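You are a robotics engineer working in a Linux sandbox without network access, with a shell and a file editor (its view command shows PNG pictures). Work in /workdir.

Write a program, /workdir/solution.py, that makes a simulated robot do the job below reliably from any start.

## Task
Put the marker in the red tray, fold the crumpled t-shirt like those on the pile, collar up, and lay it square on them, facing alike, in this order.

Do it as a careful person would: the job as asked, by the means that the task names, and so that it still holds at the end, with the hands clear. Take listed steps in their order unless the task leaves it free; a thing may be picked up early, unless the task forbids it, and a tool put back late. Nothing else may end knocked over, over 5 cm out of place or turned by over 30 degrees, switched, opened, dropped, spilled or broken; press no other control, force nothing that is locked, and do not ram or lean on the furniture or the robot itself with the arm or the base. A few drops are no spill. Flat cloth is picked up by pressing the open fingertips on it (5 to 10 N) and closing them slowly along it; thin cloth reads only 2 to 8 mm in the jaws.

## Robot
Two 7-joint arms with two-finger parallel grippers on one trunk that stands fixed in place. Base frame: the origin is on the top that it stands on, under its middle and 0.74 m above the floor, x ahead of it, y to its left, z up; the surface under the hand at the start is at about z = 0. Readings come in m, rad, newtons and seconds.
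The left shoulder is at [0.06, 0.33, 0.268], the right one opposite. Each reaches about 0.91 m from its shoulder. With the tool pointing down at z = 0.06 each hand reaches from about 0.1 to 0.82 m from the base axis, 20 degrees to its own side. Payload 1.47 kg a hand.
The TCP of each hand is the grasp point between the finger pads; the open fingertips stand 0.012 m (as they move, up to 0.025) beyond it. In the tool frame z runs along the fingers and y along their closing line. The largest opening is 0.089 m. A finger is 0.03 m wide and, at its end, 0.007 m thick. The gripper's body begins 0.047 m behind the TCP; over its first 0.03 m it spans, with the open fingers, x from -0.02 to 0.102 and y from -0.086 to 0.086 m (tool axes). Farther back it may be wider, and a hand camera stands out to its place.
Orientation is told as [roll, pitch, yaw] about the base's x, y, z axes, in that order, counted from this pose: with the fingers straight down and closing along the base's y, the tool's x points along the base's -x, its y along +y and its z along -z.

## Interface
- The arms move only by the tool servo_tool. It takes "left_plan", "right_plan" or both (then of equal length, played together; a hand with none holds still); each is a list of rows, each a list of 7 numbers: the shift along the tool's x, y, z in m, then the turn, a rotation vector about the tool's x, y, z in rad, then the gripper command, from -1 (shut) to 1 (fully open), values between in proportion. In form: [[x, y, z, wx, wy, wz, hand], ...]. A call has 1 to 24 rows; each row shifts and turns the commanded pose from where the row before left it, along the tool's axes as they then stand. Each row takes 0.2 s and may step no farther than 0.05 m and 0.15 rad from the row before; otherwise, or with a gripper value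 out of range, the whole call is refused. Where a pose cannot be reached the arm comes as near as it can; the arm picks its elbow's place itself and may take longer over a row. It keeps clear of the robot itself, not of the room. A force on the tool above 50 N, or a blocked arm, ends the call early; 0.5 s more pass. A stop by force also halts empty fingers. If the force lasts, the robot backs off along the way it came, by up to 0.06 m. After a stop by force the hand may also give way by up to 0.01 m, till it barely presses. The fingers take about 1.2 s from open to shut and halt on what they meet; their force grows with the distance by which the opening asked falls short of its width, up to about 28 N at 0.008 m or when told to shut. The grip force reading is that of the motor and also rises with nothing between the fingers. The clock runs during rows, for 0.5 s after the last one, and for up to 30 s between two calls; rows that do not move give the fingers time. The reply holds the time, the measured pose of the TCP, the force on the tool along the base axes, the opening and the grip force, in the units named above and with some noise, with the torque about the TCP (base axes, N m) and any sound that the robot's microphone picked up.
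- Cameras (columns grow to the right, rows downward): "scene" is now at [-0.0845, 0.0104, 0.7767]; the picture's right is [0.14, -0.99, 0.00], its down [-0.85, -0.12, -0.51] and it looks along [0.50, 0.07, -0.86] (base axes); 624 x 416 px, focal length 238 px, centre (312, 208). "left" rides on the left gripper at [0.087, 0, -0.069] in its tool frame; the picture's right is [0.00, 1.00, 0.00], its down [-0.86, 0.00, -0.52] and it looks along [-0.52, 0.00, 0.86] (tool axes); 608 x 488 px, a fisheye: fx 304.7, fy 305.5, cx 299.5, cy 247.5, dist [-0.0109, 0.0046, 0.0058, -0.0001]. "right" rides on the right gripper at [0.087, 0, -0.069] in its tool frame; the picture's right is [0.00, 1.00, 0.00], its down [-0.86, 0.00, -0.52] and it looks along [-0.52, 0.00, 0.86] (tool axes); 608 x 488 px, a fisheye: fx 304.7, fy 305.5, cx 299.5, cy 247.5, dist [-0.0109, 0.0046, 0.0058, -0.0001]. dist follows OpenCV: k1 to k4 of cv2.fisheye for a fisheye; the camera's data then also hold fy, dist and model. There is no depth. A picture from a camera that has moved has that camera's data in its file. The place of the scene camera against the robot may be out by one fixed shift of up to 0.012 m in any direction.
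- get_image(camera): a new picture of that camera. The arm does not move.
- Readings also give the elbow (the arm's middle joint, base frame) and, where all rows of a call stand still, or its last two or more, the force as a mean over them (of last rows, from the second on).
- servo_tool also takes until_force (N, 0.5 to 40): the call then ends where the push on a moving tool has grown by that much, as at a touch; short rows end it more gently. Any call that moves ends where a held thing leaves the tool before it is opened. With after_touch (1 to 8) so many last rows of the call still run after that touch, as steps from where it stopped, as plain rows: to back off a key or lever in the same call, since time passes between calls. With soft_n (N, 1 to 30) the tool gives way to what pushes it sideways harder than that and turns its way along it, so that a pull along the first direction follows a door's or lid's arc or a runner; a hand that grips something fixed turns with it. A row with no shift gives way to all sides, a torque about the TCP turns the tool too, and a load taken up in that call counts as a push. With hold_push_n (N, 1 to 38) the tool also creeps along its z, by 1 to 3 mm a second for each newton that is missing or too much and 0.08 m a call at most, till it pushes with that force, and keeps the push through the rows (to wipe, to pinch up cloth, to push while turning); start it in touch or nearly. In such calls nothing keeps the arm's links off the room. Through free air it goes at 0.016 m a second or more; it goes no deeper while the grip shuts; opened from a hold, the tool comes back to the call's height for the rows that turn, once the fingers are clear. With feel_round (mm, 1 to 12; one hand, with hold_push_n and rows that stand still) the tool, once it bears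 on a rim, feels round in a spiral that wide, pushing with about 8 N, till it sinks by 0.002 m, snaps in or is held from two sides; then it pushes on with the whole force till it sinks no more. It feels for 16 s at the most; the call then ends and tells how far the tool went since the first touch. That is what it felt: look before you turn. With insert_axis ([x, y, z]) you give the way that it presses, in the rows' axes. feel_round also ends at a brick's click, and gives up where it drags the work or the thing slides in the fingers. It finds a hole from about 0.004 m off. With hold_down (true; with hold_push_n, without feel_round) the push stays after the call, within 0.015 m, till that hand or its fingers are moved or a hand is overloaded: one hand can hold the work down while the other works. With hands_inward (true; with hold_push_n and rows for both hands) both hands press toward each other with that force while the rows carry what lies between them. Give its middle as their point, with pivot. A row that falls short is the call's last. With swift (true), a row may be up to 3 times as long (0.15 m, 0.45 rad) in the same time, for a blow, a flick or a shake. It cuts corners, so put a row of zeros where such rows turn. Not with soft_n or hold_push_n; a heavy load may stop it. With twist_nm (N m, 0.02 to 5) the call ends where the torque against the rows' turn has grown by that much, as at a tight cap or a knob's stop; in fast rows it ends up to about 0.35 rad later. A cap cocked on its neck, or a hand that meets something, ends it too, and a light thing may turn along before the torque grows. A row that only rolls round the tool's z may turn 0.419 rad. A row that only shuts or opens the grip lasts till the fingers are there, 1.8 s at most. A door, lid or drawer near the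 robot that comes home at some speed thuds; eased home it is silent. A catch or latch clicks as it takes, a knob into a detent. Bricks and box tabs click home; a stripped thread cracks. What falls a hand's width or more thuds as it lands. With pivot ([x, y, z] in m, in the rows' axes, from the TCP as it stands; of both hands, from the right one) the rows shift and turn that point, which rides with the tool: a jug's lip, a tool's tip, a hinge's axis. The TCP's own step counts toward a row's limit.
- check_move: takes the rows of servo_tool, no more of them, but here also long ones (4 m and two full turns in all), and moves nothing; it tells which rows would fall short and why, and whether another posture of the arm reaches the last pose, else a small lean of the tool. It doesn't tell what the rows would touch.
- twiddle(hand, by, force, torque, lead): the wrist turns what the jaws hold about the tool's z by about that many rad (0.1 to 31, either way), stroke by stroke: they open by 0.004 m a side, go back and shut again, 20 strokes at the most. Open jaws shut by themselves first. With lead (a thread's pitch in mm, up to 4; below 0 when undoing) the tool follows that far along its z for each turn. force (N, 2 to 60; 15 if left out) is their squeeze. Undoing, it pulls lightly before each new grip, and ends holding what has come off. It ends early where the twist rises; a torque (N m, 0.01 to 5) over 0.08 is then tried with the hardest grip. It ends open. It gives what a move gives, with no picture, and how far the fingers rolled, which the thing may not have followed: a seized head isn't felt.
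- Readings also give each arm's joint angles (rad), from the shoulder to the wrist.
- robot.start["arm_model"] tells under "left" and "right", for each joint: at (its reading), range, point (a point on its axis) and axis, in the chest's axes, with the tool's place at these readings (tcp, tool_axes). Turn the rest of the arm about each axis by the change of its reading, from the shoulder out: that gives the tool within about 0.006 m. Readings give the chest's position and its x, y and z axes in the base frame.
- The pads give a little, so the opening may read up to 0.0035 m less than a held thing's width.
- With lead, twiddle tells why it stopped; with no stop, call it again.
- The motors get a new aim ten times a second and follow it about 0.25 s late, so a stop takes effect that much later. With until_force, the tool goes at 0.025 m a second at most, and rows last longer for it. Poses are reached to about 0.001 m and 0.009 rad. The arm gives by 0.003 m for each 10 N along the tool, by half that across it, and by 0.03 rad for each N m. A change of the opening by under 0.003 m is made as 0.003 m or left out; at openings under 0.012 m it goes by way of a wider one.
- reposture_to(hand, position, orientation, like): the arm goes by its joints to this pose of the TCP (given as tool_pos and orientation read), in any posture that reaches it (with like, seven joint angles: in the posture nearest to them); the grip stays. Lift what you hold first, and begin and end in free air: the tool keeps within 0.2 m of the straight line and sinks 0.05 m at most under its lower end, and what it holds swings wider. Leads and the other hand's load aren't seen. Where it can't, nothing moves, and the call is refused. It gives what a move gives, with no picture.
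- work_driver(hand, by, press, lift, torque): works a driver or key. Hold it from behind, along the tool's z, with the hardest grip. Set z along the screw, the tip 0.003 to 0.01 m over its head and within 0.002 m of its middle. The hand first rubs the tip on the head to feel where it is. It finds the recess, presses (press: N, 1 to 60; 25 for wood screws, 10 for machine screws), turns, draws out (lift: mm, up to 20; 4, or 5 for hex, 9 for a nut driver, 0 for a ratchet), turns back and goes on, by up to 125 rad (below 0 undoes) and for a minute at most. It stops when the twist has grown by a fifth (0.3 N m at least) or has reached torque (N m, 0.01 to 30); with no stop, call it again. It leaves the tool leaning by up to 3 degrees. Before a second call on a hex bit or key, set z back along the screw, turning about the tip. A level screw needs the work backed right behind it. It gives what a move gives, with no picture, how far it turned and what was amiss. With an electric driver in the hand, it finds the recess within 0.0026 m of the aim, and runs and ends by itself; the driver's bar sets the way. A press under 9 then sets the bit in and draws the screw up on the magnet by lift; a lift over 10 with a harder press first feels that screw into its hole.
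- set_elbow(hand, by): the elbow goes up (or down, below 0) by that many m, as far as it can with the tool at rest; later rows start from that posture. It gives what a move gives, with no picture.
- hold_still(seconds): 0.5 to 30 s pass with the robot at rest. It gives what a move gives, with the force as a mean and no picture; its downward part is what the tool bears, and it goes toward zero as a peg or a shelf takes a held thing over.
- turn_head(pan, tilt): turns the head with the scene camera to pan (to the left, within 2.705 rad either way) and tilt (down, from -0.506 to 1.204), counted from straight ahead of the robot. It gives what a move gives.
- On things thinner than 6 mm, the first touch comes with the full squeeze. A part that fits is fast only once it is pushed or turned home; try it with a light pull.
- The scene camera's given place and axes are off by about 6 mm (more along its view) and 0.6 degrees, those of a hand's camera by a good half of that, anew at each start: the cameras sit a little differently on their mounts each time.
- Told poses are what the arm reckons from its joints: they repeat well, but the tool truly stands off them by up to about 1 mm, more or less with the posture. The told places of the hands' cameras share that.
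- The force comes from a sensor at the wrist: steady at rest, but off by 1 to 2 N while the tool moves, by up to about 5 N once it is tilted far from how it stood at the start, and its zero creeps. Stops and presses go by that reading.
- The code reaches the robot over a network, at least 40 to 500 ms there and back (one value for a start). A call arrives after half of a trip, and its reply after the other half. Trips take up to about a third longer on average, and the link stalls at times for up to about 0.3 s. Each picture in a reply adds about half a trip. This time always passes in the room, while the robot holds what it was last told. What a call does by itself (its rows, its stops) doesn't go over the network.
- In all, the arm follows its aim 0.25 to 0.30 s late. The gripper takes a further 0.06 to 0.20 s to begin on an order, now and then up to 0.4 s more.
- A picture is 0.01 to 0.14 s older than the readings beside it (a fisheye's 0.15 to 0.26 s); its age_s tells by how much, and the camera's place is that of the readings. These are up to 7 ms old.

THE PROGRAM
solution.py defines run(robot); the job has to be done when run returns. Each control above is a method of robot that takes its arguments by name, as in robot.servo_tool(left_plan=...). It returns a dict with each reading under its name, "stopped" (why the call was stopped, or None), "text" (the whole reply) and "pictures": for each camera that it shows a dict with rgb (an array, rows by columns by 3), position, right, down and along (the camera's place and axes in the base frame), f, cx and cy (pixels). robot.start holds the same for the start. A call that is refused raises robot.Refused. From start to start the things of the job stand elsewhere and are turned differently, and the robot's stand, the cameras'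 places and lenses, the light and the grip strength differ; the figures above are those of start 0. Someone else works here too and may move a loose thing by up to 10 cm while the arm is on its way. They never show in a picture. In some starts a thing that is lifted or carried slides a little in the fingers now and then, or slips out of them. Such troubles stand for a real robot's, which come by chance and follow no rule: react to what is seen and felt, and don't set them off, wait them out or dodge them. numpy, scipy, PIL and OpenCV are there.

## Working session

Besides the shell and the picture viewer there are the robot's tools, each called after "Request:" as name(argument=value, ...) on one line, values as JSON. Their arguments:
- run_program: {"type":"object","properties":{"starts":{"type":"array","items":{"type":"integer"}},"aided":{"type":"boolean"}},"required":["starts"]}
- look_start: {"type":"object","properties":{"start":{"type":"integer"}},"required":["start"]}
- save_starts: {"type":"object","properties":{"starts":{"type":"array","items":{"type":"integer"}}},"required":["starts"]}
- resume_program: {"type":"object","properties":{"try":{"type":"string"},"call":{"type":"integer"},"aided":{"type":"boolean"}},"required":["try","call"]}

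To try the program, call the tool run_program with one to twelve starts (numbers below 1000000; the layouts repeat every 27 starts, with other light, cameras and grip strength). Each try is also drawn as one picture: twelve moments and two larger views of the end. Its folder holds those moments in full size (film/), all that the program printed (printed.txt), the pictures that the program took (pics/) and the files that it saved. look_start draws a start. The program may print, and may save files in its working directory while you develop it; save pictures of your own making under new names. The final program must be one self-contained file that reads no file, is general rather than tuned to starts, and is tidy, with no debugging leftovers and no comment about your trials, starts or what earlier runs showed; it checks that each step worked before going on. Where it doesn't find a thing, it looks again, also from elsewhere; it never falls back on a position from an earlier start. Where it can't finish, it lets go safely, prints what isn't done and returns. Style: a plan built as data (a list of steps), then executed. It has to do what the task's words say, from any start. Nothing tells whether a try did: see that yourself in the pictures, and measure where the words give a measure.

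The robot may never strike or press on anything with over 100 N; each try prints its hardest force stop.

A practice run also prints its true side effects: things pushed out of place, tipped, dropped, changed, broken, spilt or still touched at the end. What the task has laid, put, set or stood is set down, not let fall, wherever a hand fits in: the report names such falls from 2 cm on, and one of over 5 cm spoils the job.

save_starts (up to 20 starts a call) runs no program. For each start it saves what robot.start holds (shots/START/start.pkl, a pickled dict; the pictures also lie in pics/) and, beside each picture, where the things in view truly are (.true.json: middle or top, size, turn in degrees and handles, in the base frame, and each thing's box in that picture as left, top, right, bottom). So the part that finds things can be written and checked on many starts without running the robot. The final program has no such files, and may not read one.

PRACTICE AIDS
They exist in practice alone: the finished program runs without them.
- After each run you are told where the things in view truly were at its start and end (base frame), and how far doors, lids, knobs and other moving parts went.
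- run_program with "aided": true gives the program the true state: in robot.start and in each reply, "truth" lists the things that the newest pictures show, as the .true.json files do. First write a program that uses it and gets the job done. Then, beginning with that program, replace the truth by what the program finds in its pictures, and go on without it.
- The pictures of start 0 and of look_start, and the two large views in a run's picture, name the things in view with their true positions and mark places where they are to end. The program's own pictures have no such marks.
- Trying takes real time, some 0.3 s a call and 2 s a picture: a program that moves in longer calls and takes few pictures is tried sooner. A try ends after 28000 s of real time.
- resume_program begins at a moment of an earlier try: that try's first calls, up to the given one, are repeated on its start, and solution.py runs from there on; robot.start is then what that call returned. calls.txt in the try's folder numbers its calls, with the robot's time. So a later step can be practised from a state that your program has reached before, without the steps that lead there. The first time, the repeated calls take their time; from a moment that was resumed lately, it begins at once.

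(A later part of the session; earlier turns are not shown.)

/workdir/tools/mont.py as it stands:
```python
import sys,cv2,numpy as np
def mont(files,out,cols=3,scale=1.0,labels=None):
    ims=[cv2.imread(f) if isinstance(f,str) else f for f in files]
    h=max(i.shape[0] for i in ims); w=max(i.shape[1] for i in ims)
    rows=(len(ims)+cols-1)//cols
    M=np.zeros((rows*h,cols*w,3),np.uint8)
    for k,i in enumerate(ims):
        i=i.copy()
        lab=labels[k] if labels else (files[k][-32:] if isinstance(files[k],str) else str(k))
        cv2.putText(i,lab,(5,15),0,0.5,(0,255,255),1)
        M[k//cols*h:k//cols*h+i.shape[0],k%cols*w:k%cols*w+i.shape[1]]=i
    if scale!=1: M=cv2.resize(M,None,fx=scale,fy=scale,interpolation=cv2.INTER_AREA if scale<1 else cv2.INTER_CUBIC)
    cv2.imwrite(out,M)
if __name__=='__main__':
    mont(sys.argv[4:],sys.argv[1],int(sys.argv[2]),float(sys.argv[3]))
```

View /workdir/v/m1.png

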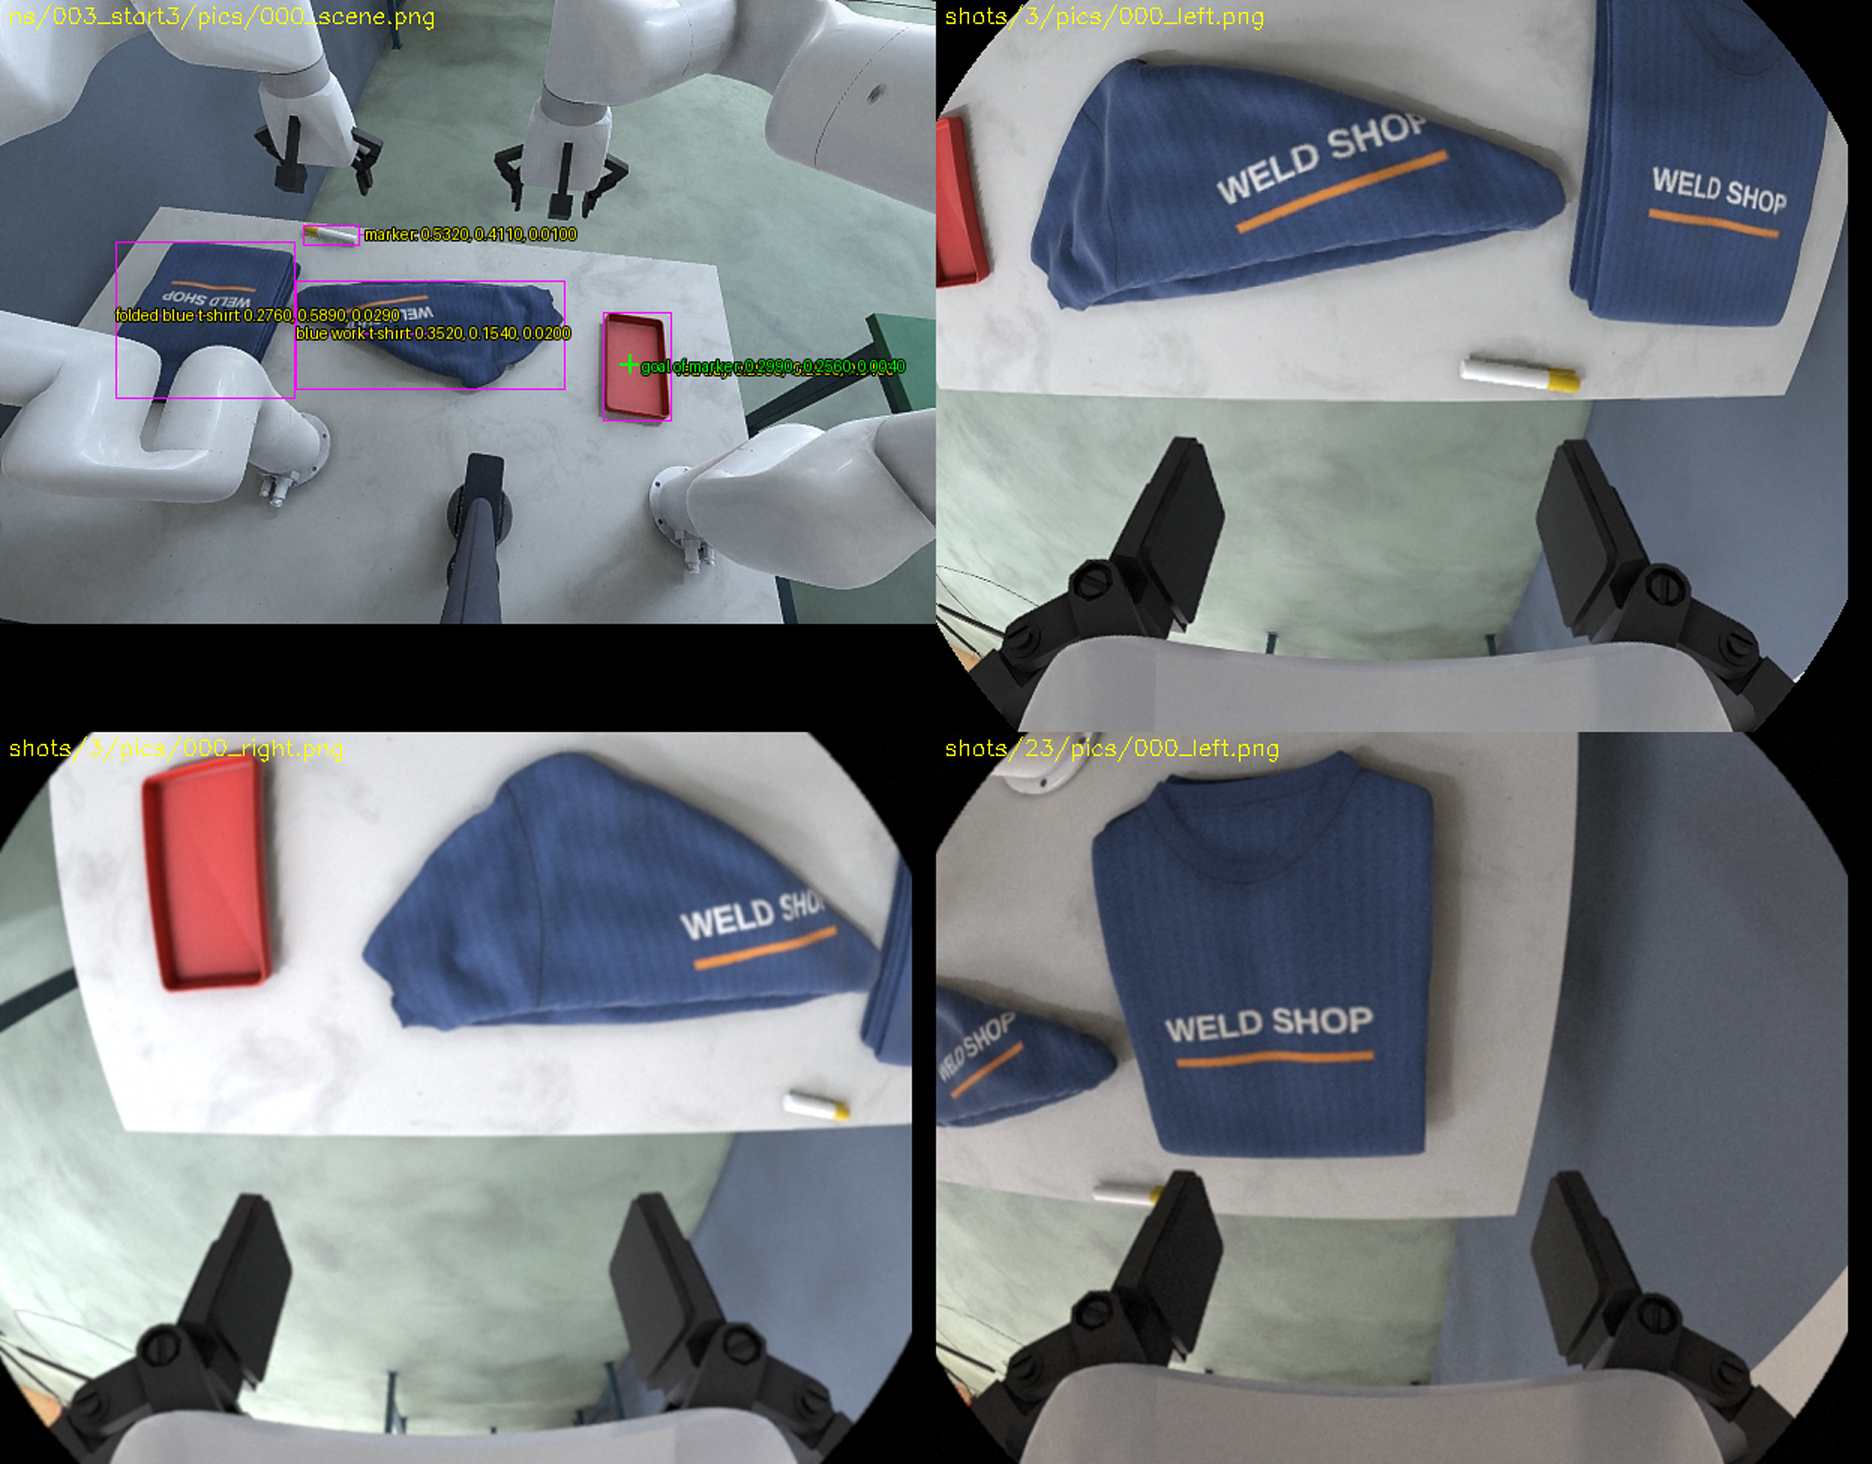

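```bash
cd /workdir; cat > tools/vis.py <<'E'
import json,cv2,numpy as np,sys,os
sys.path.insert(0,os.path.dirname(__file__))
from mont import mont
def load(png):
    c=json.load(open(png[:-4]+'.json'))
    c={k:(np.array(v) if isinstance(v,list) else v) for k,v in c.items()}
    c['rgb']=cv2.imread(png)[:,:,::-1].copy()
    return c
def project(c,P):
    d=np.asarray(P,float)-c['position']
    x,y,z=d@c['right'],d@c['down'],d@c['along']
    if c.get('model')=='fisheye':
        r=np.hypot(x,y)+1e-12; t=np.arctan2(r,z); k=c['dist']
        td=t*(1+k[0]*t**2+k[1]*t**4+k[2]*t**6+k[3]*t**8)
        return np.stack([c['cx']+c['f']*td*x/r,c['cy']+c['fy']*td*y/r],-1)
    z=np.maximum(z,1e-6)
    return np.stack([c['cx']+c['f']*x/z,c['cy']+c['f']*y/z],-1)
X0,X1,Y0,Y1=-0.1,0.7,-0.45,0.85
def ortho(c,z=0.0,res=0.00125,grid=True,box=None):
    x0,x1,y0,y1=box or (X0,X1,Y0,Y1)
    xs=np.arange(x1,x0,-res); ys=np.arange(y1,y0,-res)
    P=np.stack(list(np.meshgrid(xs,ys,indexing='ij'))+[np.full((len(xs),len(ys)),z)],-1)
    uv=project(c,P).astype(np.float32)
    im=cv2.remap(c['rgb'][:,:,::-1],uv[...,0],uv[...,1],cv2.INTER_CUBIC)
    im=np.ascontiguousarray(im)
    if grid:
        o=im.copy()
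        for x in np.arange(np.ceil(x0*10)/10,x1,0.1):
            r=int(round((x1-x)/res)); cv2.line(o,(0,r),(im.shape[1],r),(0,255,0),1); cv2.putText(im,'%.1f'%x,(2,r-2),0,0.4,(0,255,255),1);cv2.putText(o,'%.1f'%x,(2,r-2),0,0.4,(0,255,255),1)
        for y in np.arange(np.ceil(y0*10)/10,y1,0.1):
            r=int(round((y1-y)/res)); cv2.line(o,(r,0),(r,im.shape[0]),(0,255,0),1); cv2.putText(im,'%.1f'%y,(r+2,im.shape[0]-4),0,0.4,(0,255,255),1);cv2.putText(o,'%.1f'%y,(r+2,im.shape[0]-4),0,0.4,(0,255,255),1)
        im=cv2.addWeighted(im,0.75,o,0.25,0)
    return im
if __name__=='__main__':
    out,cols,z=sys.argv[1],int(sys.argv[2]),float(sys.argv[3])
    fs=sys.argv[4:]
    mont([ortho(load(f),z,res=0.00125*(1 if len(fs)<3 else 1.4 if cols<3 else 2.1)) for f in fs],out,cols,1,labels=[f[-32:] for f in fs])
E
python3 tools/vis.py v/m1.png 2 0.0 shots/3/pics/000_scene.png shots/3/pics/000_left.png shots/3/pics/000_right.png shots/23/pics/000_left.png
```

```text
(no output)
```

View /workdir/v/m1.png

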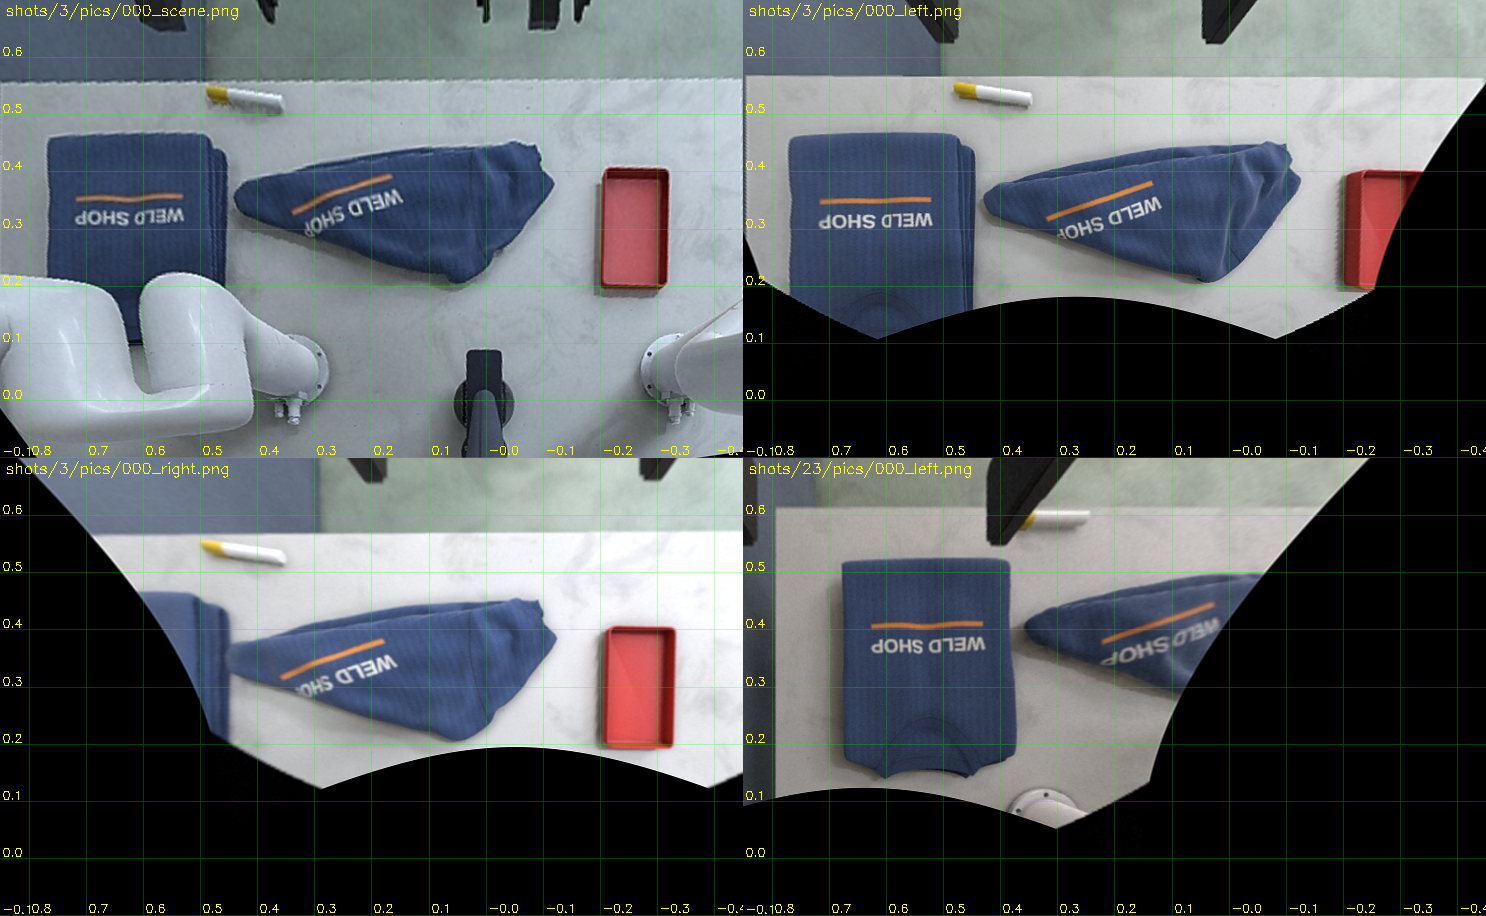

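```bash
cd /workdir; mkdir -p dev; cat > dev/lib.py <<'E'
import math, time, json
import numpy as np
import cv2
from scipy.spatial.transform import Rotation as Rot

HANDS=('left','right')
DOWN=np.diag([-1.0,1.0,-1.0])
def ori(yaw=0.0,lean=0.0,toward=0.0):
    """yaw about z (deg); then the fingers lean by `lean` deg so that they point toward heading `toward`."""
    t=math.radians(toward)
    ax=np.array([math.sin(t),-math.cos(t),0.0])
    return Rot.from_rotvec(ax*math.radians(lean)).as_matrix()@Rot.from_euler('z',yaw,degrees=True).as_matrix()@DOWN
def rpy(R): return Rot.from_matrix(R@DOWN.T).as_euler('xyz')
def from_rpy(a): return Rot.from_euler('xyz',a).as_matrix()@DOWN
def gcmd(w): return float(np.clip(2*w/0.089-1,-1,1))

class Rig:
    def __init__(s,robot):
        s.robot=robot; s.p={}; s.R={}; s.g={}; s.n=0; s.t0=time.time()
        s.take(robot.start)
        for h in HANDS:
            w=robot.start[h+'_gripper_width']
            s.g[h]=gcmd(w) if w>0.015 else -1.0
    def take(s,r):
        s.n+=1
        if 'left_tool_pos' in r:
            s.last=r
            for h in HANDS:
                s.p[h]=np.array(r[h+'_tool_pos'],float); s.R[h]=from_rpy(r[h+'_orientation'])
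        return r
    def status(s,tag=''):
        r=s.last
        print('[%d] %s t=%.1f real=%.0f stop=%s'%(s.n-1,tag,r['clock'],time.time()-s.t0,r['stopped']))
        for h in HANDS:
            print('    ',h[0],r[h+'_tool_pos'],np.round(np.degrees(r[h+'_orientation'])).tolist(),'F',r[h+'_contact_force'],'w',r[h+'_gripper_width'],r[h+'_finger_force'],'q',np.round(r[h+'_joint angles'],2).tolist())
    def path(s,keys,speed=0.2,turn=0.7):
        """keys: list of {hand:(p,R,g)}; None keeps the value. Returns dense per-hand lists."""
        hands=[h for h in HANDS if any(h in k for k in keys)]
        cur={h:(s.p[h],s.R[h],s.g[h]) for h in hands}
        out={h:[] for h in hands}
        for k in keys:
            nxt={}; n=k.get('rows',1); v=k.get('speed',speed)
            for h in hands:
                t=tuple(k.get(h,()))+(None,)*3
                nxt[h]=tuple(cur[h][i] if t[i] is None else (np.array(t[i],float) if i<2 else t[i]) for i in range(3))
                d=np.linalg.norm(nxt[h][0]-cur[h][0]); a=Rot.from_matrix(cur[h][1].T@nxt[h][1]).magnitude()
                n=max(n,math.ceil(d/(v*0.2)-1e-6),math.ceil(a/(turn*0.2)-1e-6))
            for h in hands:
                w=Rot.from_matrix(cur[h][1].T@nxt[h][1]).as_rotvec()
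                for i in range(1,n+1):
                    f=i/n
                    out[h].append((cur[h][0]+f*(nxt[h][0]-cur[h][0]),cur[h][1]@Rot.from_rotvec(w*f).as_matrix(),cur[h][2]+f*(nxt[h][2]-cur[h][2])))
            cur=nxt
        return out
    def rows(s,h,seq,p,R):
        rows=[]
        for q,Q,g in seq:
            rows.append([*map(float,R.T@(q-p)),*map(float,Rot.from_matrix(R.T@Q).as_rotvec()),float(g)])
            p,R=q,Q
        return rows
    def move(s,*keys,speed=0.2,turn=0.65,**kw):
        out=s.path(keys,speed,turn)
        n=len(next(iter(out.values())))
        calls=math.ceil(n/24); per=math.ceil(n/calls)
        for i in range(0,n,per):
            plans={}
            for h,seq in out.items():
                rows=s.rows(h,seq[i:i+per],s.p[h],s.R[h])
                lim=3 if kw.get('swift') else 1
                if np.linalg.norm(rows[0][:3])>0.0495*lim or np.linalg.norm(rows[0][3:6])>0.149*lim:
                    print('LAG',h,rows[0]); return s.last
                plans[h+'_plan']=rows
                s.g[h]=rows[-1][6]
            r=s.take(s.robot.servo_tool(**plans,**kw))
            if r['stopped']: break
        return r
    def go(s,h,p=None,R=None,g=None,**kw): return s.move({h:(p,R,g)},**kw)
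    def repose(s,h,p,R,like=None):
        kw={} if like is None else {'like':[float(x) for x in like]}
        return s.take(s.robot.reposture_to(hand=h,position=[float(x) for x in p],orientation=[float(x) for x in rpy(R)],**kw))
    def pic(s,cam,tag=None):
        r=s.take(s.robot.get_image(camera=cam))
        c=r['pictures'][cam]
        if tag:
            cv2.imwrite('%s.png'%tag,c['rgb'][:,:,::-1])
            json.dump({k:(v.tolist() if hasattr(v,'tolist') else v) for k,v in c.items() if k!='rgb'},open(tag+'.json','w'))
        s.truth(r)
        return c
    def truth(s,r):
        for t in r.get('truth',[]) or []:
            if isinstance(t,dict) and 'own_corners' in t: print('   TRUTH',{k:v for k,v in t.items() if k not in('name','box')})
E
cat > dev/e1.py <<'E'
def run(robot):
    r=Rig(robot); r.status('start')
    print(robot.start.get('truth'))
    a=r.move({'left':([0.33,0.55,0.35],ori(0)),'right':([0.35,-0.05,0.25],ori(0))}); r.status('away')
    print(a['text']); print(list(a.keys())); print(list(a['pictures'].keys()))
    r.pic('scene'); r.status('pic')
    r.go('right',[0.27,0.02,0.08],ori(0)); r.status('above')
    r.pic('right')
    a=r.go('right',[0.27,0.02,0.0],until_force=6); r.status('touch'); print(a['text'])
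    a=r.move({'right':(None,None,-1),'rows':12},hold_push_n=7); r.status('pinch'); print(a['text'])
    r.pic('right')
    r.go('right',[0.3,0.02,0.3]); r.status('lift')
    r.pic('scene');r.pic('left')
    r.go('right',[0.4,0.02,0.62]); r.status('lift')
    r.pic('scene');r.pic('left')
E
cat dev/lib.py dev/e1.py > solution.py
```

```text
(no output)
```

Request:
run_program(starts=[3], aided=true)

```text
start 3: the program ran to its end; ended at 27 s after 13 calls; force stops 0; side effects: shirt is still touched; picture: runs/004_start3/film.png
truly, at the start (base frame, m): marker middle [0.532, 0.411, 0.01], turned 82.0 degrees; red tray top [0.299, -0.256, 0.004], turned 89.0 degrees; blue work t-shirt middle [0.352, 0.154, 0.02], its own corners (two of the hem, then the upper outer ends) [[0.428, -0.099, 0.01], [0.367, 0.095, 0.001], [0.333, 0.195, 0.02], [0.362, -0.111, 0.006]], the middle of its top edge [0.324, 0.108, 0.002], 25% lying open; red tray middle [0.299, -0.256, 0.013], turned 89.0 degrees; folded blue t-shirt middle [0.276, 0.589, 0.029], turned 91.0 degrees
truly, at the end (base frame, m): marker middle [0.532, 0.411, 0.01], turned 82.0 degrees; red tray top [0.299, -0.256, 0.004], turned 89.0 degrees; blue work t-shirt middle [0.39, 0.017, 0.293], its own corners (two of the hem, then the upper outer ends) [[0.37, -0.016, 0.299], [0.515, 0.005, 0.011], [0.323, -0.031, 0.018], [0.361, 0.008, 0.407]], the middle of its top edge [0.279, 0.015, 0.383], 9% lying open; folded blue t-shirt middle [0.276, 0.589, 0.029], turned 91.0 degrees; folded blue t-shirt middle [0.271, 0.583, 0.01], turned 89.0 degrees

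right_joint angles: [0.752, 0.199, 0.262, 2.475, -0.108, 0.466, -2.033]
right_elbow: [0.129, -0.246, 0.5449]
right joints allow a turn about the tool's z of: [5.934, -1.745]
chest position: [0.0001, 0.0001, 0.268]
chest axes: [[1.0, 0.0, 0.0001], [0.0, 1.0, 0.0], [-0.0001, 0.0, 1.0]]
head pan, tilt: [0.141, 1.04]
   TRUTH {'centre': [0.342, 0.133, 0.02], 'corners': [[0.43, -0.11, 0.012], [0.339, 0.389, 0.021], [0.295, 0.377, 0.024], [0.33, -0.123, 0.004]], 'top_z': 0.057, 'own_corners': [[0.407, -0.12, 0.013], [0.366, 0.077, 0.001], [0.325, 0.171, 0.018], [0.316, -0.103, 0.008]], 'lies_open': 0.23, 'neck': [0.322, 0.08, 0.002]}
[8] lift t=22.9 real=179 stop=None
     l [0.331, 0.5492, 0.3492] [0.0, 0.0, 0.0] F [0.0, -0.2, 0.2] w 0.0889 0.1 q [1.06, -1.22, -0.82, 2.01, -0.86, 2.02, -2.9]
     r [0.2995, 0.0202, 0.297] [0.0, 0.0, -0.0] F [0.0, 0.1, -1.2] w 0.0079 4.3 q [0.69, -0.19, 0.26, 2.04, 0.05, 1.28, -2.22]
   TRUTH {'centre': [0.321, 0.082, 0.106], 'corners': [[0.342, 0.27, 0.009], [0.282, 0.29, 0.04], [0.231, -0.017, 0.2], [0.415, -0.02, 0.004]], 'top_z': 0.31, 'own_corners': [[0.274, -0.001, 0.062], [0.356, 0.018, 0.001], [0.312, 0.098, 0.008], [0.287, 0.026, 0.171]], 'lies_open': 0.15, 'neck': [0.255, -0.011, 0.137]}
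   TRUTH {'centre': [0.32, 0.083, 0.106], 'corners': [[0.415, -0.02, 0.004], [0.342, 0.27, 0.009], [0.266, 0.275, 0.027], [0.232, -0.017, 0.2]], 'top_z': 0.31, 'own_corners': [[0.269, 0.021, 0.065], [0.356, 0.018, 0.001], [0.312, 0.098, 0.008], [0.285, 0.035, 0.175]], 'lies_open': 0.15, 'neck': [0.258, -0.012, 0.137]}
[11] lift t=26.2 real=209 stop=None
     l [0.331, 0.5492, 0.3492] [0.0, 0.0, 0.0] F [-0.1, -0.2, 0.0] w 0.0889 0.0 q [1.06, -1.22, -0.82, 2.01, -0.86, 2.02, -2.9]
     r [0.3727, 0.0215, 0.5363] [0.0, -0.0, -0.0] F [0.2, 0.3, -1.3] w 0.0079 4.4 q [0.76, 0.46, 0.24, 0.44, -0.14, 2.25, -2.25]
   TRUTH {'centre': [0.387, 0.016, 0.293], 'corners': [[0.512, 0.014, 0.02], [0.39, 0.097, 0.14], [0.246, 0.04, 0.316], [0.388, -0.08, 0.238]], 'top_z': 0.549, 'own_corners': [[0.369, -0.02, 0.3], [0.506, 0.011, 0.009], [0.324, -0.036, 0.019], [0.361, 0.007, 0.408]], 'lies_open': 0.09, 'neck': [0.279, 0.01, 0.383]}
   TRUTH {'centre': [0.39, 0.015, 0.293], 'corners': [[0.519, -0.013, 0.031], [0.415, 0.093, 0.134], [0.248, 0.046, 0.315], [0.36, -0.069, 0.266]], 'top_z': 0.549, 'own_corners': [[0.37, -0.016, 0.299], [0.513, -0.01, 0.011], [0.324, -0.032, 0.019], [0.361, 0.009, 0.407]], 'lies_open': 0.09, 'neck': [0.279, 0.014, 0.383]}
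```

```bash
cd /workdir; ls runs/004_start3 runs/004_start3/pics; cat runs/004_start3/calls.txt | cut -c1-200; grep -v "^left_\|^right_\|^chest\|^head" runs/004_start3/printed.txt | cut -c1-400 | head -48
```

```text
runs/004_start3:
calls.txt
film
film.png
pics
printed.txt
solution.py

runs/004_start3/pics:
000_left.json
000_left.png
000_right.json
000_right.png
000_scene.json
000_scene.png
002_scene.json
002_scene.png
004_right.json
004_right.png
009_right.json
009_right.png
011_scene.json
011_scene.png
012_left.json
012_left.png
014_scene.json
014_scene.png
015_left.json
015_left.png
1 3.1 s servo_tool
2 3.2 s get_image
3 5.3 s servo_tool
4 5.4 s get_image
5 9.2 s servo_tool
6 20.4 s servo_tool
7 20.5 s get_image
8 22.9 s servo_tool
9 23.1 s get_image
10 23.4 s get_image
11 26.2 s servo_tool
12 26.4 s get_image
13 26.7 s get_image
[0] start t=0.0 real=0 stop=None
     l [0.3769, 0.2684, 0.3265] [0.0, 0.0, 0.0] F [0.0, 0.0, 0.0] w 0.0889 0.0 q [1.39, -0.88, -0.76, 2.21, -0.56, 1.64, -2.34]
     r [0.3882, -0.0496, 0.3136] [0.0, 0.0, 0.0] F [0.0, 0.0, 0.0] w 0.0889 0.1 q [0.63, -0.16, 0.07, 1.97, 0.01, 1.33, -2.44]
[{'name': 'marker', 'centre': [0.532, 0.411, 0.01], 'size': [0.13, 0.021, 0.019], 'yaw': 82.0, 'tilt': 0, 'foot_top_z': [0.0, 0.019]}, {'name': 'red tray', 'top': [0.299, -0.256, 0.004], 'size': [0.104, 0.194], 'yaw': 89.0}, {'name': 'blue work t-shirt', 'centre': [0.352, 0.154, 0.02], 'corners': [[0.448, -0.089, 0.011], [0.357, 0.422, 0.023], [0.322, 0.405, 0.025], [0.303, -0.066, 0.007]], 'top_z
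[1] away t=3.1 real=3 stop=None
     l [0.331, 0.5491, 0.3492] [0.0, 0.0, 0.0] F [-0.1, 0.0, 0.1] w 0.0889 0.1 q [1.06, -1.22, -0.82, 2.01, -0.86, 2.02, -2.9]
     r [0.3493, -0.0494, 0.2497] [0.0, 0.0, 0.0] F [0.4, -0.1, 0.0] w 0.0889 0.1 q [0.66, -0.24, 0.1, 2.22, 0.03, 1.15, -2.4]
clock: 3.1
left joints allow a turn about the tool's z of: [0.524, -6.283]
right joints allow a turn about the tool's z of: [6.109, -0.698]
['stopped', 'text', 'clock', 'left_tool_pos', 'left_orientation', 'left_contact_force', 'left_wrist_torque', 'left_gripper_width', 'left_finger_force', 'left_joint angles', 'left_elbow', 'right_tool_pos', 'right_orientation', 'right_contact_force', 'right_wrist_torque', 'right_gripper_width', 'right_finger_force', 'right_joint angles', 'right_elbow', "left joints allow a turn about the tool's z of
[]
   TRUTH {'centre': [0.352, 0.154, 0.02], 'corners': [[0.448, -0.089, 0.011], [0.357, 0.422, 0.023], [0.322, 0.405, 0.025], [0.303, -0.066, 0.007]], 'top_z': 0.055, 'own_corners': [[0.428, -0.099, 0.01], [0.367, 0.095, 0.001], [0.333, 0.195, 0.02], [0.362, -0.111, 0.006]], 'lies_open': 0.25, 'neck': [0.324, 0.108, 0.002]}
[2] pic t=3.1 real=4 stop=None
     l [0.331, 0.5491, 0.3492] [0.0, 0.0, 0.0] F [-0.1, 0.0, 0.1] w 0.0889 0.1 q [1.06, -1.22, -0.82, 2.01, -0.86, 2.02, -2.9]
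     r [0.3493, -0.0494, 0.2497] [0.0, 0.0, 0.0] F [0.4, -0.1, 0.0] w 0.0889 0.1 q [0.66, -0.24, 0.1, 2.22, 0.03, 1.15, -2.4]
[3] above t=5.3 real=6 stop=None
     l [0.3309, 0.5492, 0.3492] [0.0, 0.0, 0.0] F [-0.1, -0.3, 0.1] w 0.0889 0.0 q [1.06, -1.22, -0.82, 2.01, -0.86, 2.02, -2.9]
     r [0.2696, 0.0199, 0.0802] [-0.0, 0.0, 0.0] F [0.0, 0.1, 0.2] w 0.0889 0.0 q [0.76, 0.05, 0.27, 2.46, -0.02, 0.63, -2.09]
   TRUTH {'centre': [0.352, 0.154, 0.02], 'corners': [[0.448, -0.089, 0.011], [0.357, 0.422, 0.023], [0.322, 0.405, 0.025], [0.303, -0.066, 0.007]], 'top_z': 0.055, 'own_corners': [[0.428, -0.099, 0.01], [0.367, 0.095, 0.001], [0.333, 0.195, 0.02], [0.362, -0.111, 0.006]], 'lies_open': 0.25, 'neck': [0.324, 0.108, 0.002]}
[5] touch t=9.2 real=27 stop=stopped in row 3 (right hand): the force on the tool changed by as much as was asked; the commanded pose now lies on the row's line, as far along as the tool got
     l [0.331, 0.5492, 0.3492] [0.0, 0.0, 0.0] F [0.0, 0.0, 0.1] w 0.0889 0.1 q [1.06, -1.22, -0.82, 2.01, -0.86, 2.02, -2.9]
     r [0.2709, 0.0208, 0.0181] [0.0, -0.0, 0.0] F [-0.4, -0.2, 2.4] w 0.0893 0.9 q [0.77, 0.23, 0.25, 2.48, -0.13, 0.44, -2.02]
clock: 9.2
right joints allow a turn about the tool's z of: [5.934, -1.745]
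stopped in row 3 (right hand): the force on the tool changed by as much as was asked; the commanded pose now lies on the row's line, as far along as the tool got
[6] pinch t=20.4 real=149 stop=None
     l [0.331, 0.5492, 0.3492] [0.0, 0.0, 0.0] F [0.1, 0.0, 0.3] w 0.0889 0.1 q [1.06, -1.22, -0.82, 2.01, -0.86, 2.02, -2.9]
     r [0.2722, 0.0222, 0.03] [1.0, -0.0, -0.0] F [-0.4, 1.1, 7.2] w 0.0083 6.2 q [0.75, 0.2, 0.26, 2.48, -0.11, 0.47, -2.03]
clock: 20.4
right joints allow a turn about the tool's z of: [5.934, -1.745]
   TRUTH {'centre': [0.342, 0.133, 0.02], 'corners': [[0.43, -0.11, 0.012], [0.339, 0.389, 0.021], [0.295, 0.377, 0.024], [0.33, -0.123, 0.004]], 'top_z': 0.057, 'own_corners': [[0.407, -0.12, 0.013], [0.366, 0.077, 0.001], [0.325, 0.171, 0.018], [0.316, -0.103, 0.008]], 'lies_open': 0.23, 'neck': [0.322, 0.08, 0.002]}
[8] lift t=22.9 real=179 stop=None
     l [0.331, 0.5492, 0.3492] [0.0, 0.0, 0.0] F [0.0, -0.2, 0.2] w 0.0889 0.1 q [1.06, -1.22, -0.82, 2.01, -0.86, 2.02, -2.9]
     r [0.2995, 0.0202, 0.297] [0.0, 0.0, -0.0] F [0.0, 0.1, -1.2] w 0.0079 4.3 q [0.69, -0.19, 0.26, 2.04, 0.05, 1.28, -2.22]
   TRUTH {'centre': [0.321, 0.082, 0.106], 'corners': [[0.342, 0.27, 0.009], [0.282, 0.29, 0.04], [0.231, -0.017, 0.2], [0.415, -0.02, 0.004]], 'top_z': 0.31, 'own_corners': [[0.274, -0.001, 0.062], [0.356, 0.018, 0.001], [0.312, 0.098, 0.008], [0.287, 0.026, 0.171]], 'lies_open': 0.15, 'neck': [0.255, -0.011, 0.137]}
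   TRUTH {'centre': [0.32, 0.083, 0.106], 'corners': [[0.415, -0.02, 0.004], [0.342, 0.27, 0.009], [0.266, 0.275, 0.027], [0.232, -0.017, 0.2]], 'top_z': 0.31, 'own_corners': [[0.269, 0.021, 0.065], [0.356, 0.018, 0.001], [0.312, 0.098, 0.008], [0.285, 0.035, 0.175]], 'lies_open': 0.15, 'neck': [0.258, -0.012, 0.137]}
[11] lift t=26.2 real=209 stop=None
     l [0.331, 0.5492, 0.3492] [0.0, 0.0, 0.0] F [-0.1, -0.2, 0.0] w 0.0889 0.0 q [1.06, -1.22, -0.82, 2.01, -0.86, 2.02, -2.9]
     r [0.3727, 0.0215, 0.5363] [0.0, -0.0, -0.0] F [0.2, 0.3, -1.3] w 0.0079 4.4 q [0.76, 0.46, 0.24, 0.44, -0.14, 2.25, -2.25]
   TRUTH {'centre': [0.387, 0.016, 0.293], 'corners': [[0.512, 0.014, 0.02], [0.39, 0.097, 0.14], [0.246, 0.04, 0.316], [0.388, -0.08, 0.238]], 'top_z': 0.549, 'own_corners': [[0.369, -0.02, 0.3], [0.506, 0.011, 0.009], [0.324, -0.036, 0.019], [0.361, 0.007, 0.408]], 'lies_open': 0.09, 'neck': [0.279, 0.01, 0.383]}
   TRUTH {'centre': [0.39, 0.015, 0.293], 'corners': [[0.519, -0.013, 0.031], [0.415, 0.093, 0.134], [0.248, 0.046, 0.315], [0.36, -0.069, 0.266]], 'top_z': 0.549, 'own_corners': [[0.37, -0.016, 0.299], [0.513, -0.01, 0.011], [0.324, -0.032, 0.019], [0.361, 0.009, 0.407]], 'lies_open': 0.09, 'neck': [0.279, 0.014, 0.383]}
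```

View /workdir/runs/004_start3/film.png

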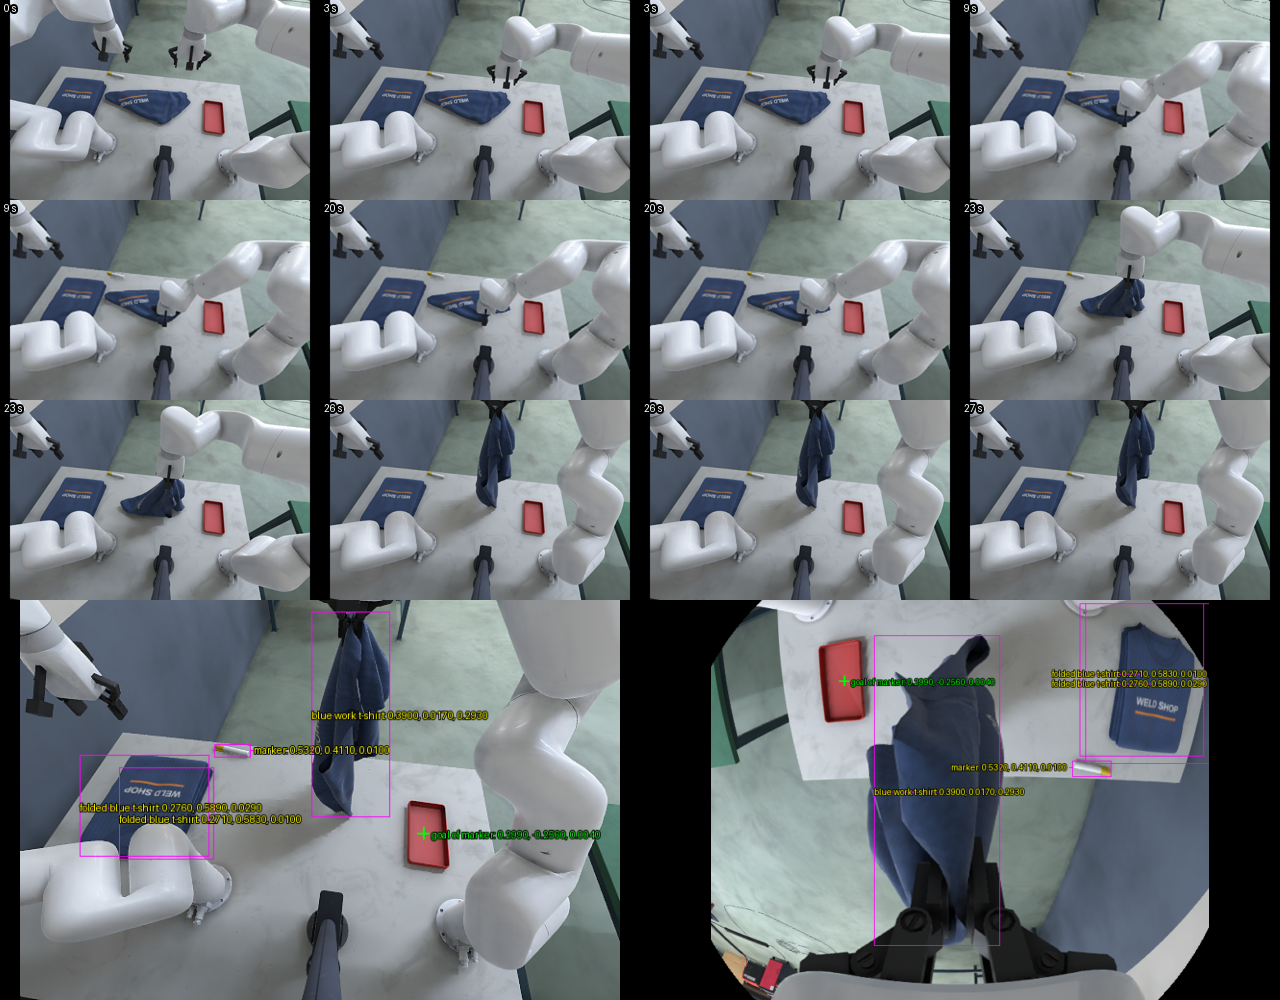

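```bash
which gcc cc g++ clang tcc as ld rustc go node java; python3 - <<'E'
import pkgutil
print(sorted(m.name for m in pkgutil.iter_modules() if 'site-packages' in str(m.module_finder)))
E
lscpu | grep -i "model name\|flags" | cut -c1-900; cd /workdir; python3 tools/mont.py v/m1.png 3 1 runs/004_start3/pics/{004_right,009_right,011_scene,012_left,014_scene,015_left}.png
```

```text
['OpenGL', 'PIL', 'absl', 'etils', 'fsspec', 'glfw', 'importlib_resources', 'mujoco', 'numpy', 'scipy', 'typing_extensions', 'zipp']which: no gcc in (/usr/local/sbin:/usr/local/bin:/usr/sbin:/usr/bin:/sbin:/bin)
which: no cc in (/usr/local/sbin:/usr/local/bin:/usr/sbin:/usr/bin:/sbin:/bin)
which: no g++ in (/usr/local/sbin:/usr/local/bin:/usr/sbin:/usr/bin:/sbin:/bin)
which: no clang in (/usr/local/sbin:/usr/local/bin:/usr/sbin:/usr/bin:/sbin:/bin)
which: no tcc in (/usr/local/sbin:/usr/local/bin:/usr/sbin:/usr/bin:/sbin:/bin)
which: no as in (/usr/local/sbin:/usr/local/bin:/usr/sbin:/usr/bin:/sbin:/bin)
which: no ld in (/usr/local/sbin:/usr/local/bin:/usr/sbin:/usr/bin:/sbin:/bin)
which: no rustc in (/usr/local/sbin:/usr/local/bin:/usr/sbin:/usr/bin:/sbin:/bin)
which: no go in (/usr/local/sbin:/usr/local/bin:/usr/sbin:/usr/bin:/sbin:/bin)
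which: no node in (/usr/local/sbin:/usr/local/bin:/usr/sbin:/usr/bin:/sbin:/bin)
which: no java in (/usr/local/sbin:/usr/local/bin:/usr/sbin:/usr/bin:/sbin:/bin)
bash: lscpu: command not found
```

View /workdir/v/m1.png

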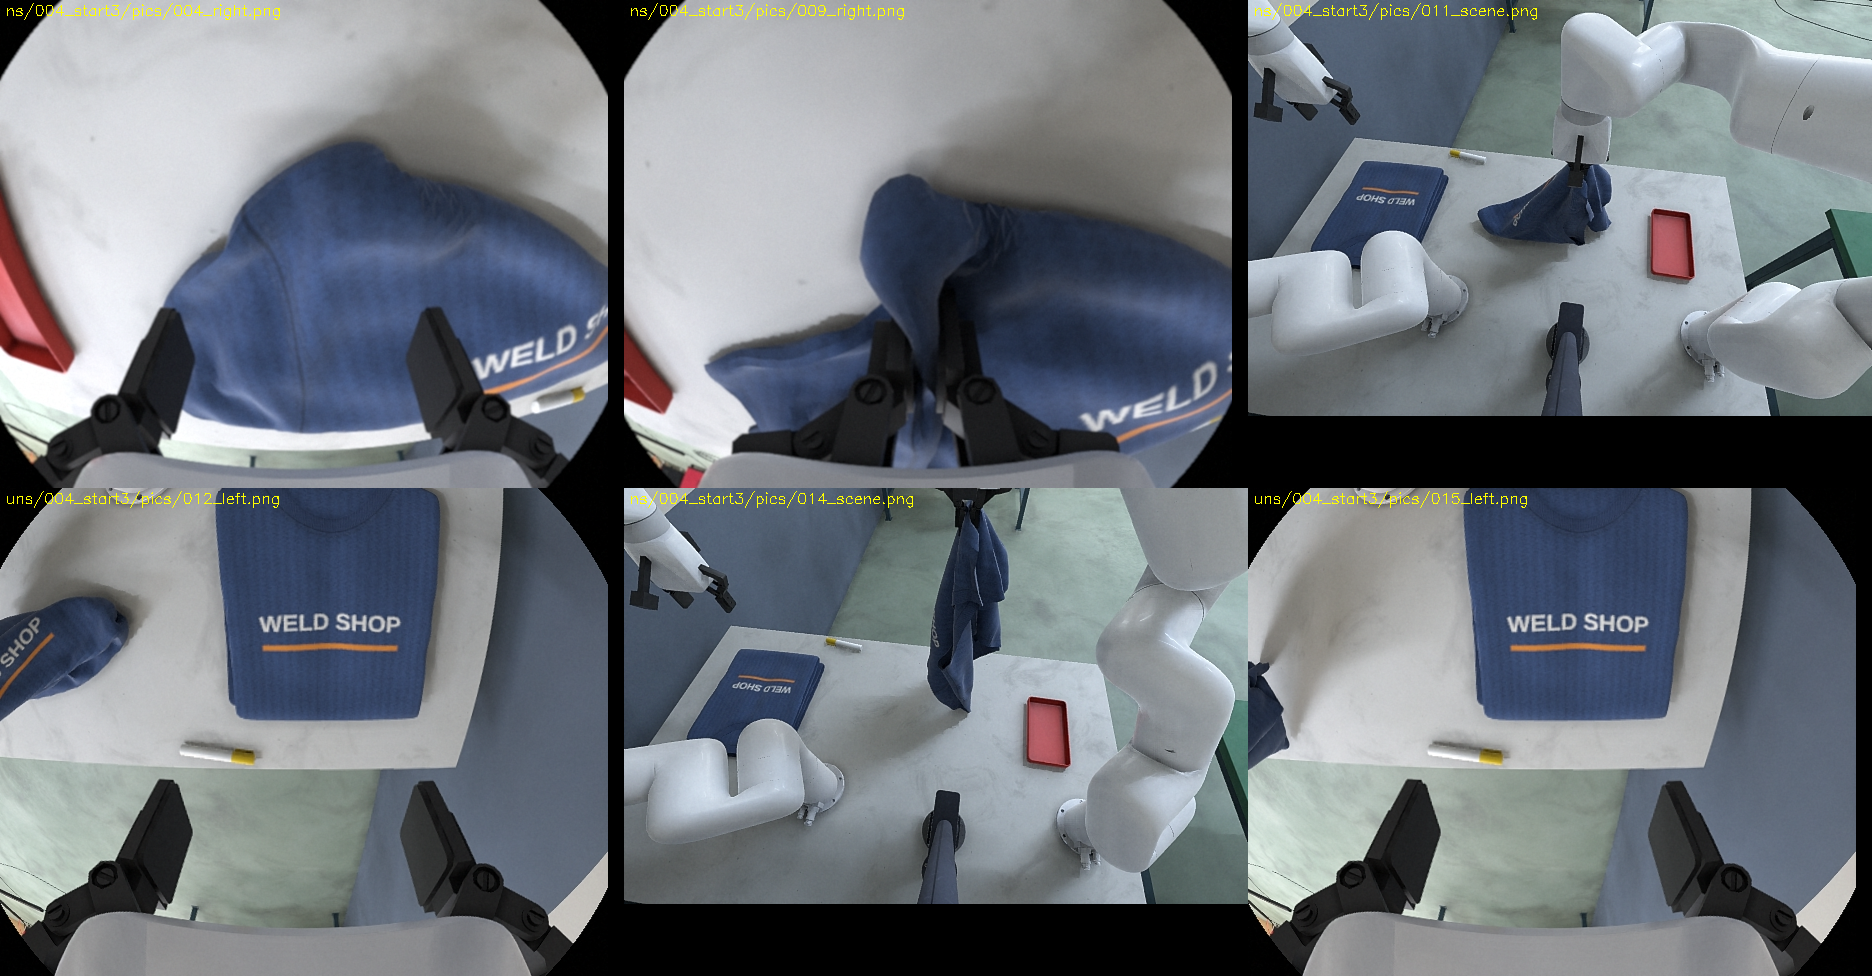

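```bash
cd /workdir; python3 -c "import mujoco; print(mujoco.__version__)"; cat >> dev/lib.py <<'E'

class Arm:
    def __init__(s,m,chest=(0,0,0.268)):
        s.at=np.array(m['at']); s.rng=np.array(m['range']); s.pt=np.array(m['point'])+chest
        s.ax=np.array(m['axis']); s.ax/=np.linalg.norm(s.ax,axis=1)[:,None]
        s.tcp=np.array(m['tcp'])+chest; s.R0=np.array(m['tool_axes']).T
    def fk(s,q):
        R=np.eye(3); t=np.zeros(3); P=[]; A=[]
        for i in range(7):
            P.append(R@s.pt[i]+t); A.append(R@s.ax[i])
            Q=cv2.Rodrigues(s.ax[i]*(q[i]-s.at[i]))[0]
            t=R@(s.pt[i]-Q@s.pt[i])+t; R=R@Q
        return R@s.tcp+t,R@s.R0,np.array(P),np.array(A)
    def ik(s,p,R,q0,iters=80):
        q=np.array(q0,float)
        for _ in range(iters):
            c,C,P,A=s.fk(q)
            e=np.r_[p-c,0.3*cv2.Rodrigues(R@C.T)[0].ravel()]
            if np.linalg.norm(e)<2e-4: break
            J=np.vstack([np.cross(A,c-P).T,0.3*A.T])
            d=J.T@np.linalg.solve(J@J.T+1e-3*np.eye(6),e)
            q=np.clip(q+d*min(1,0.3/(abs(d).max()+1e-9)),s.rng[:,0]+0.03,s.rng[:,1]-0.03)
        return q,np.linalg.norm(e)
def tip(w):
    return 0.012+0.055*(math.sqrt(1-((w/2-0.009)/0.055)**2)-0.7638)
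def home(r,h,p,yaw=180):
    arm=Arm(r.robot.start['arm_model'][h]) if 'arm_model' in r.robot.start else None
    q,e=arm.ik(np.array(p),ori(yaw),[0,-0.2,0,2,0,1.3,0])
    r.repose(h,p,ori(yaw),q)
def pinch(r,specs,top=0.03,force=5,extra=0.001):
    """specs: {hand:(xy,yaw,w)}"""
    r.move({h:([*xy,top+0.06],ori(yaw),gcmd(w)) for h,(xy,yaw,w) in specs.items()},speed=0.24)
    r.move({h:([*xy,top+tip(w)],) for h,(xy,yaw,w) in specs.items()},speed=0.15)
    for h,(xy,yaw,w) in specs.items():
        r.go(h,[*xy,tip(w)-0.004],until_force=force); r.status('touch')
    keys=[]
    z0={h:r.p[h][2]-tip(w)-extra for h,(xy,yaw,w) in specs.items()}
    for f in np.linspace(1,0,7):
        keys.append({h:([*xy,z0[h]+tip(w*f)],None,gcmd(w*f)) for h,(xy,yaw,w) in specs.items()})
    r.move(*keys); r.status('pinched')
def shirt(r):
    return [t for t in r.last['truth'] if 'own_corners' in t][0]
E
cat > dev/e2.py <<'E'
def run(robot):
    r=Rig(robot); r.status('start')
    v={0.3769:0,0.356:1,0.3592:2,0.3741:3}[robot.start['left_tool_pos'][0]]
    w,yaw=[(0.04,-135),(0.025,-135),(0.04,-225),(0.06,-135)][v]
    home(r,'left',[0.42,0.25,0.33]); r.status('home')
    home(r,'right',[0.42,-0.1,0.3]); r.status('home')
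    r.pic('right'); r.pic('left')
    pinch(r,{'right':([0.345,-0.075],yaw,w)})
    r.pic('right')
    r.move({'right':([0.33,-0.07,0.12],)},{'right':([0.2,-0.1,0.15],),'left':([0.48,0.1,0.22],ori(150))}); r.status('lift')
    r.pic('scene');r.pic('left')
E
cat dev/lib.py dev/e2.py > solution.py
```

```text
3.10.0
```

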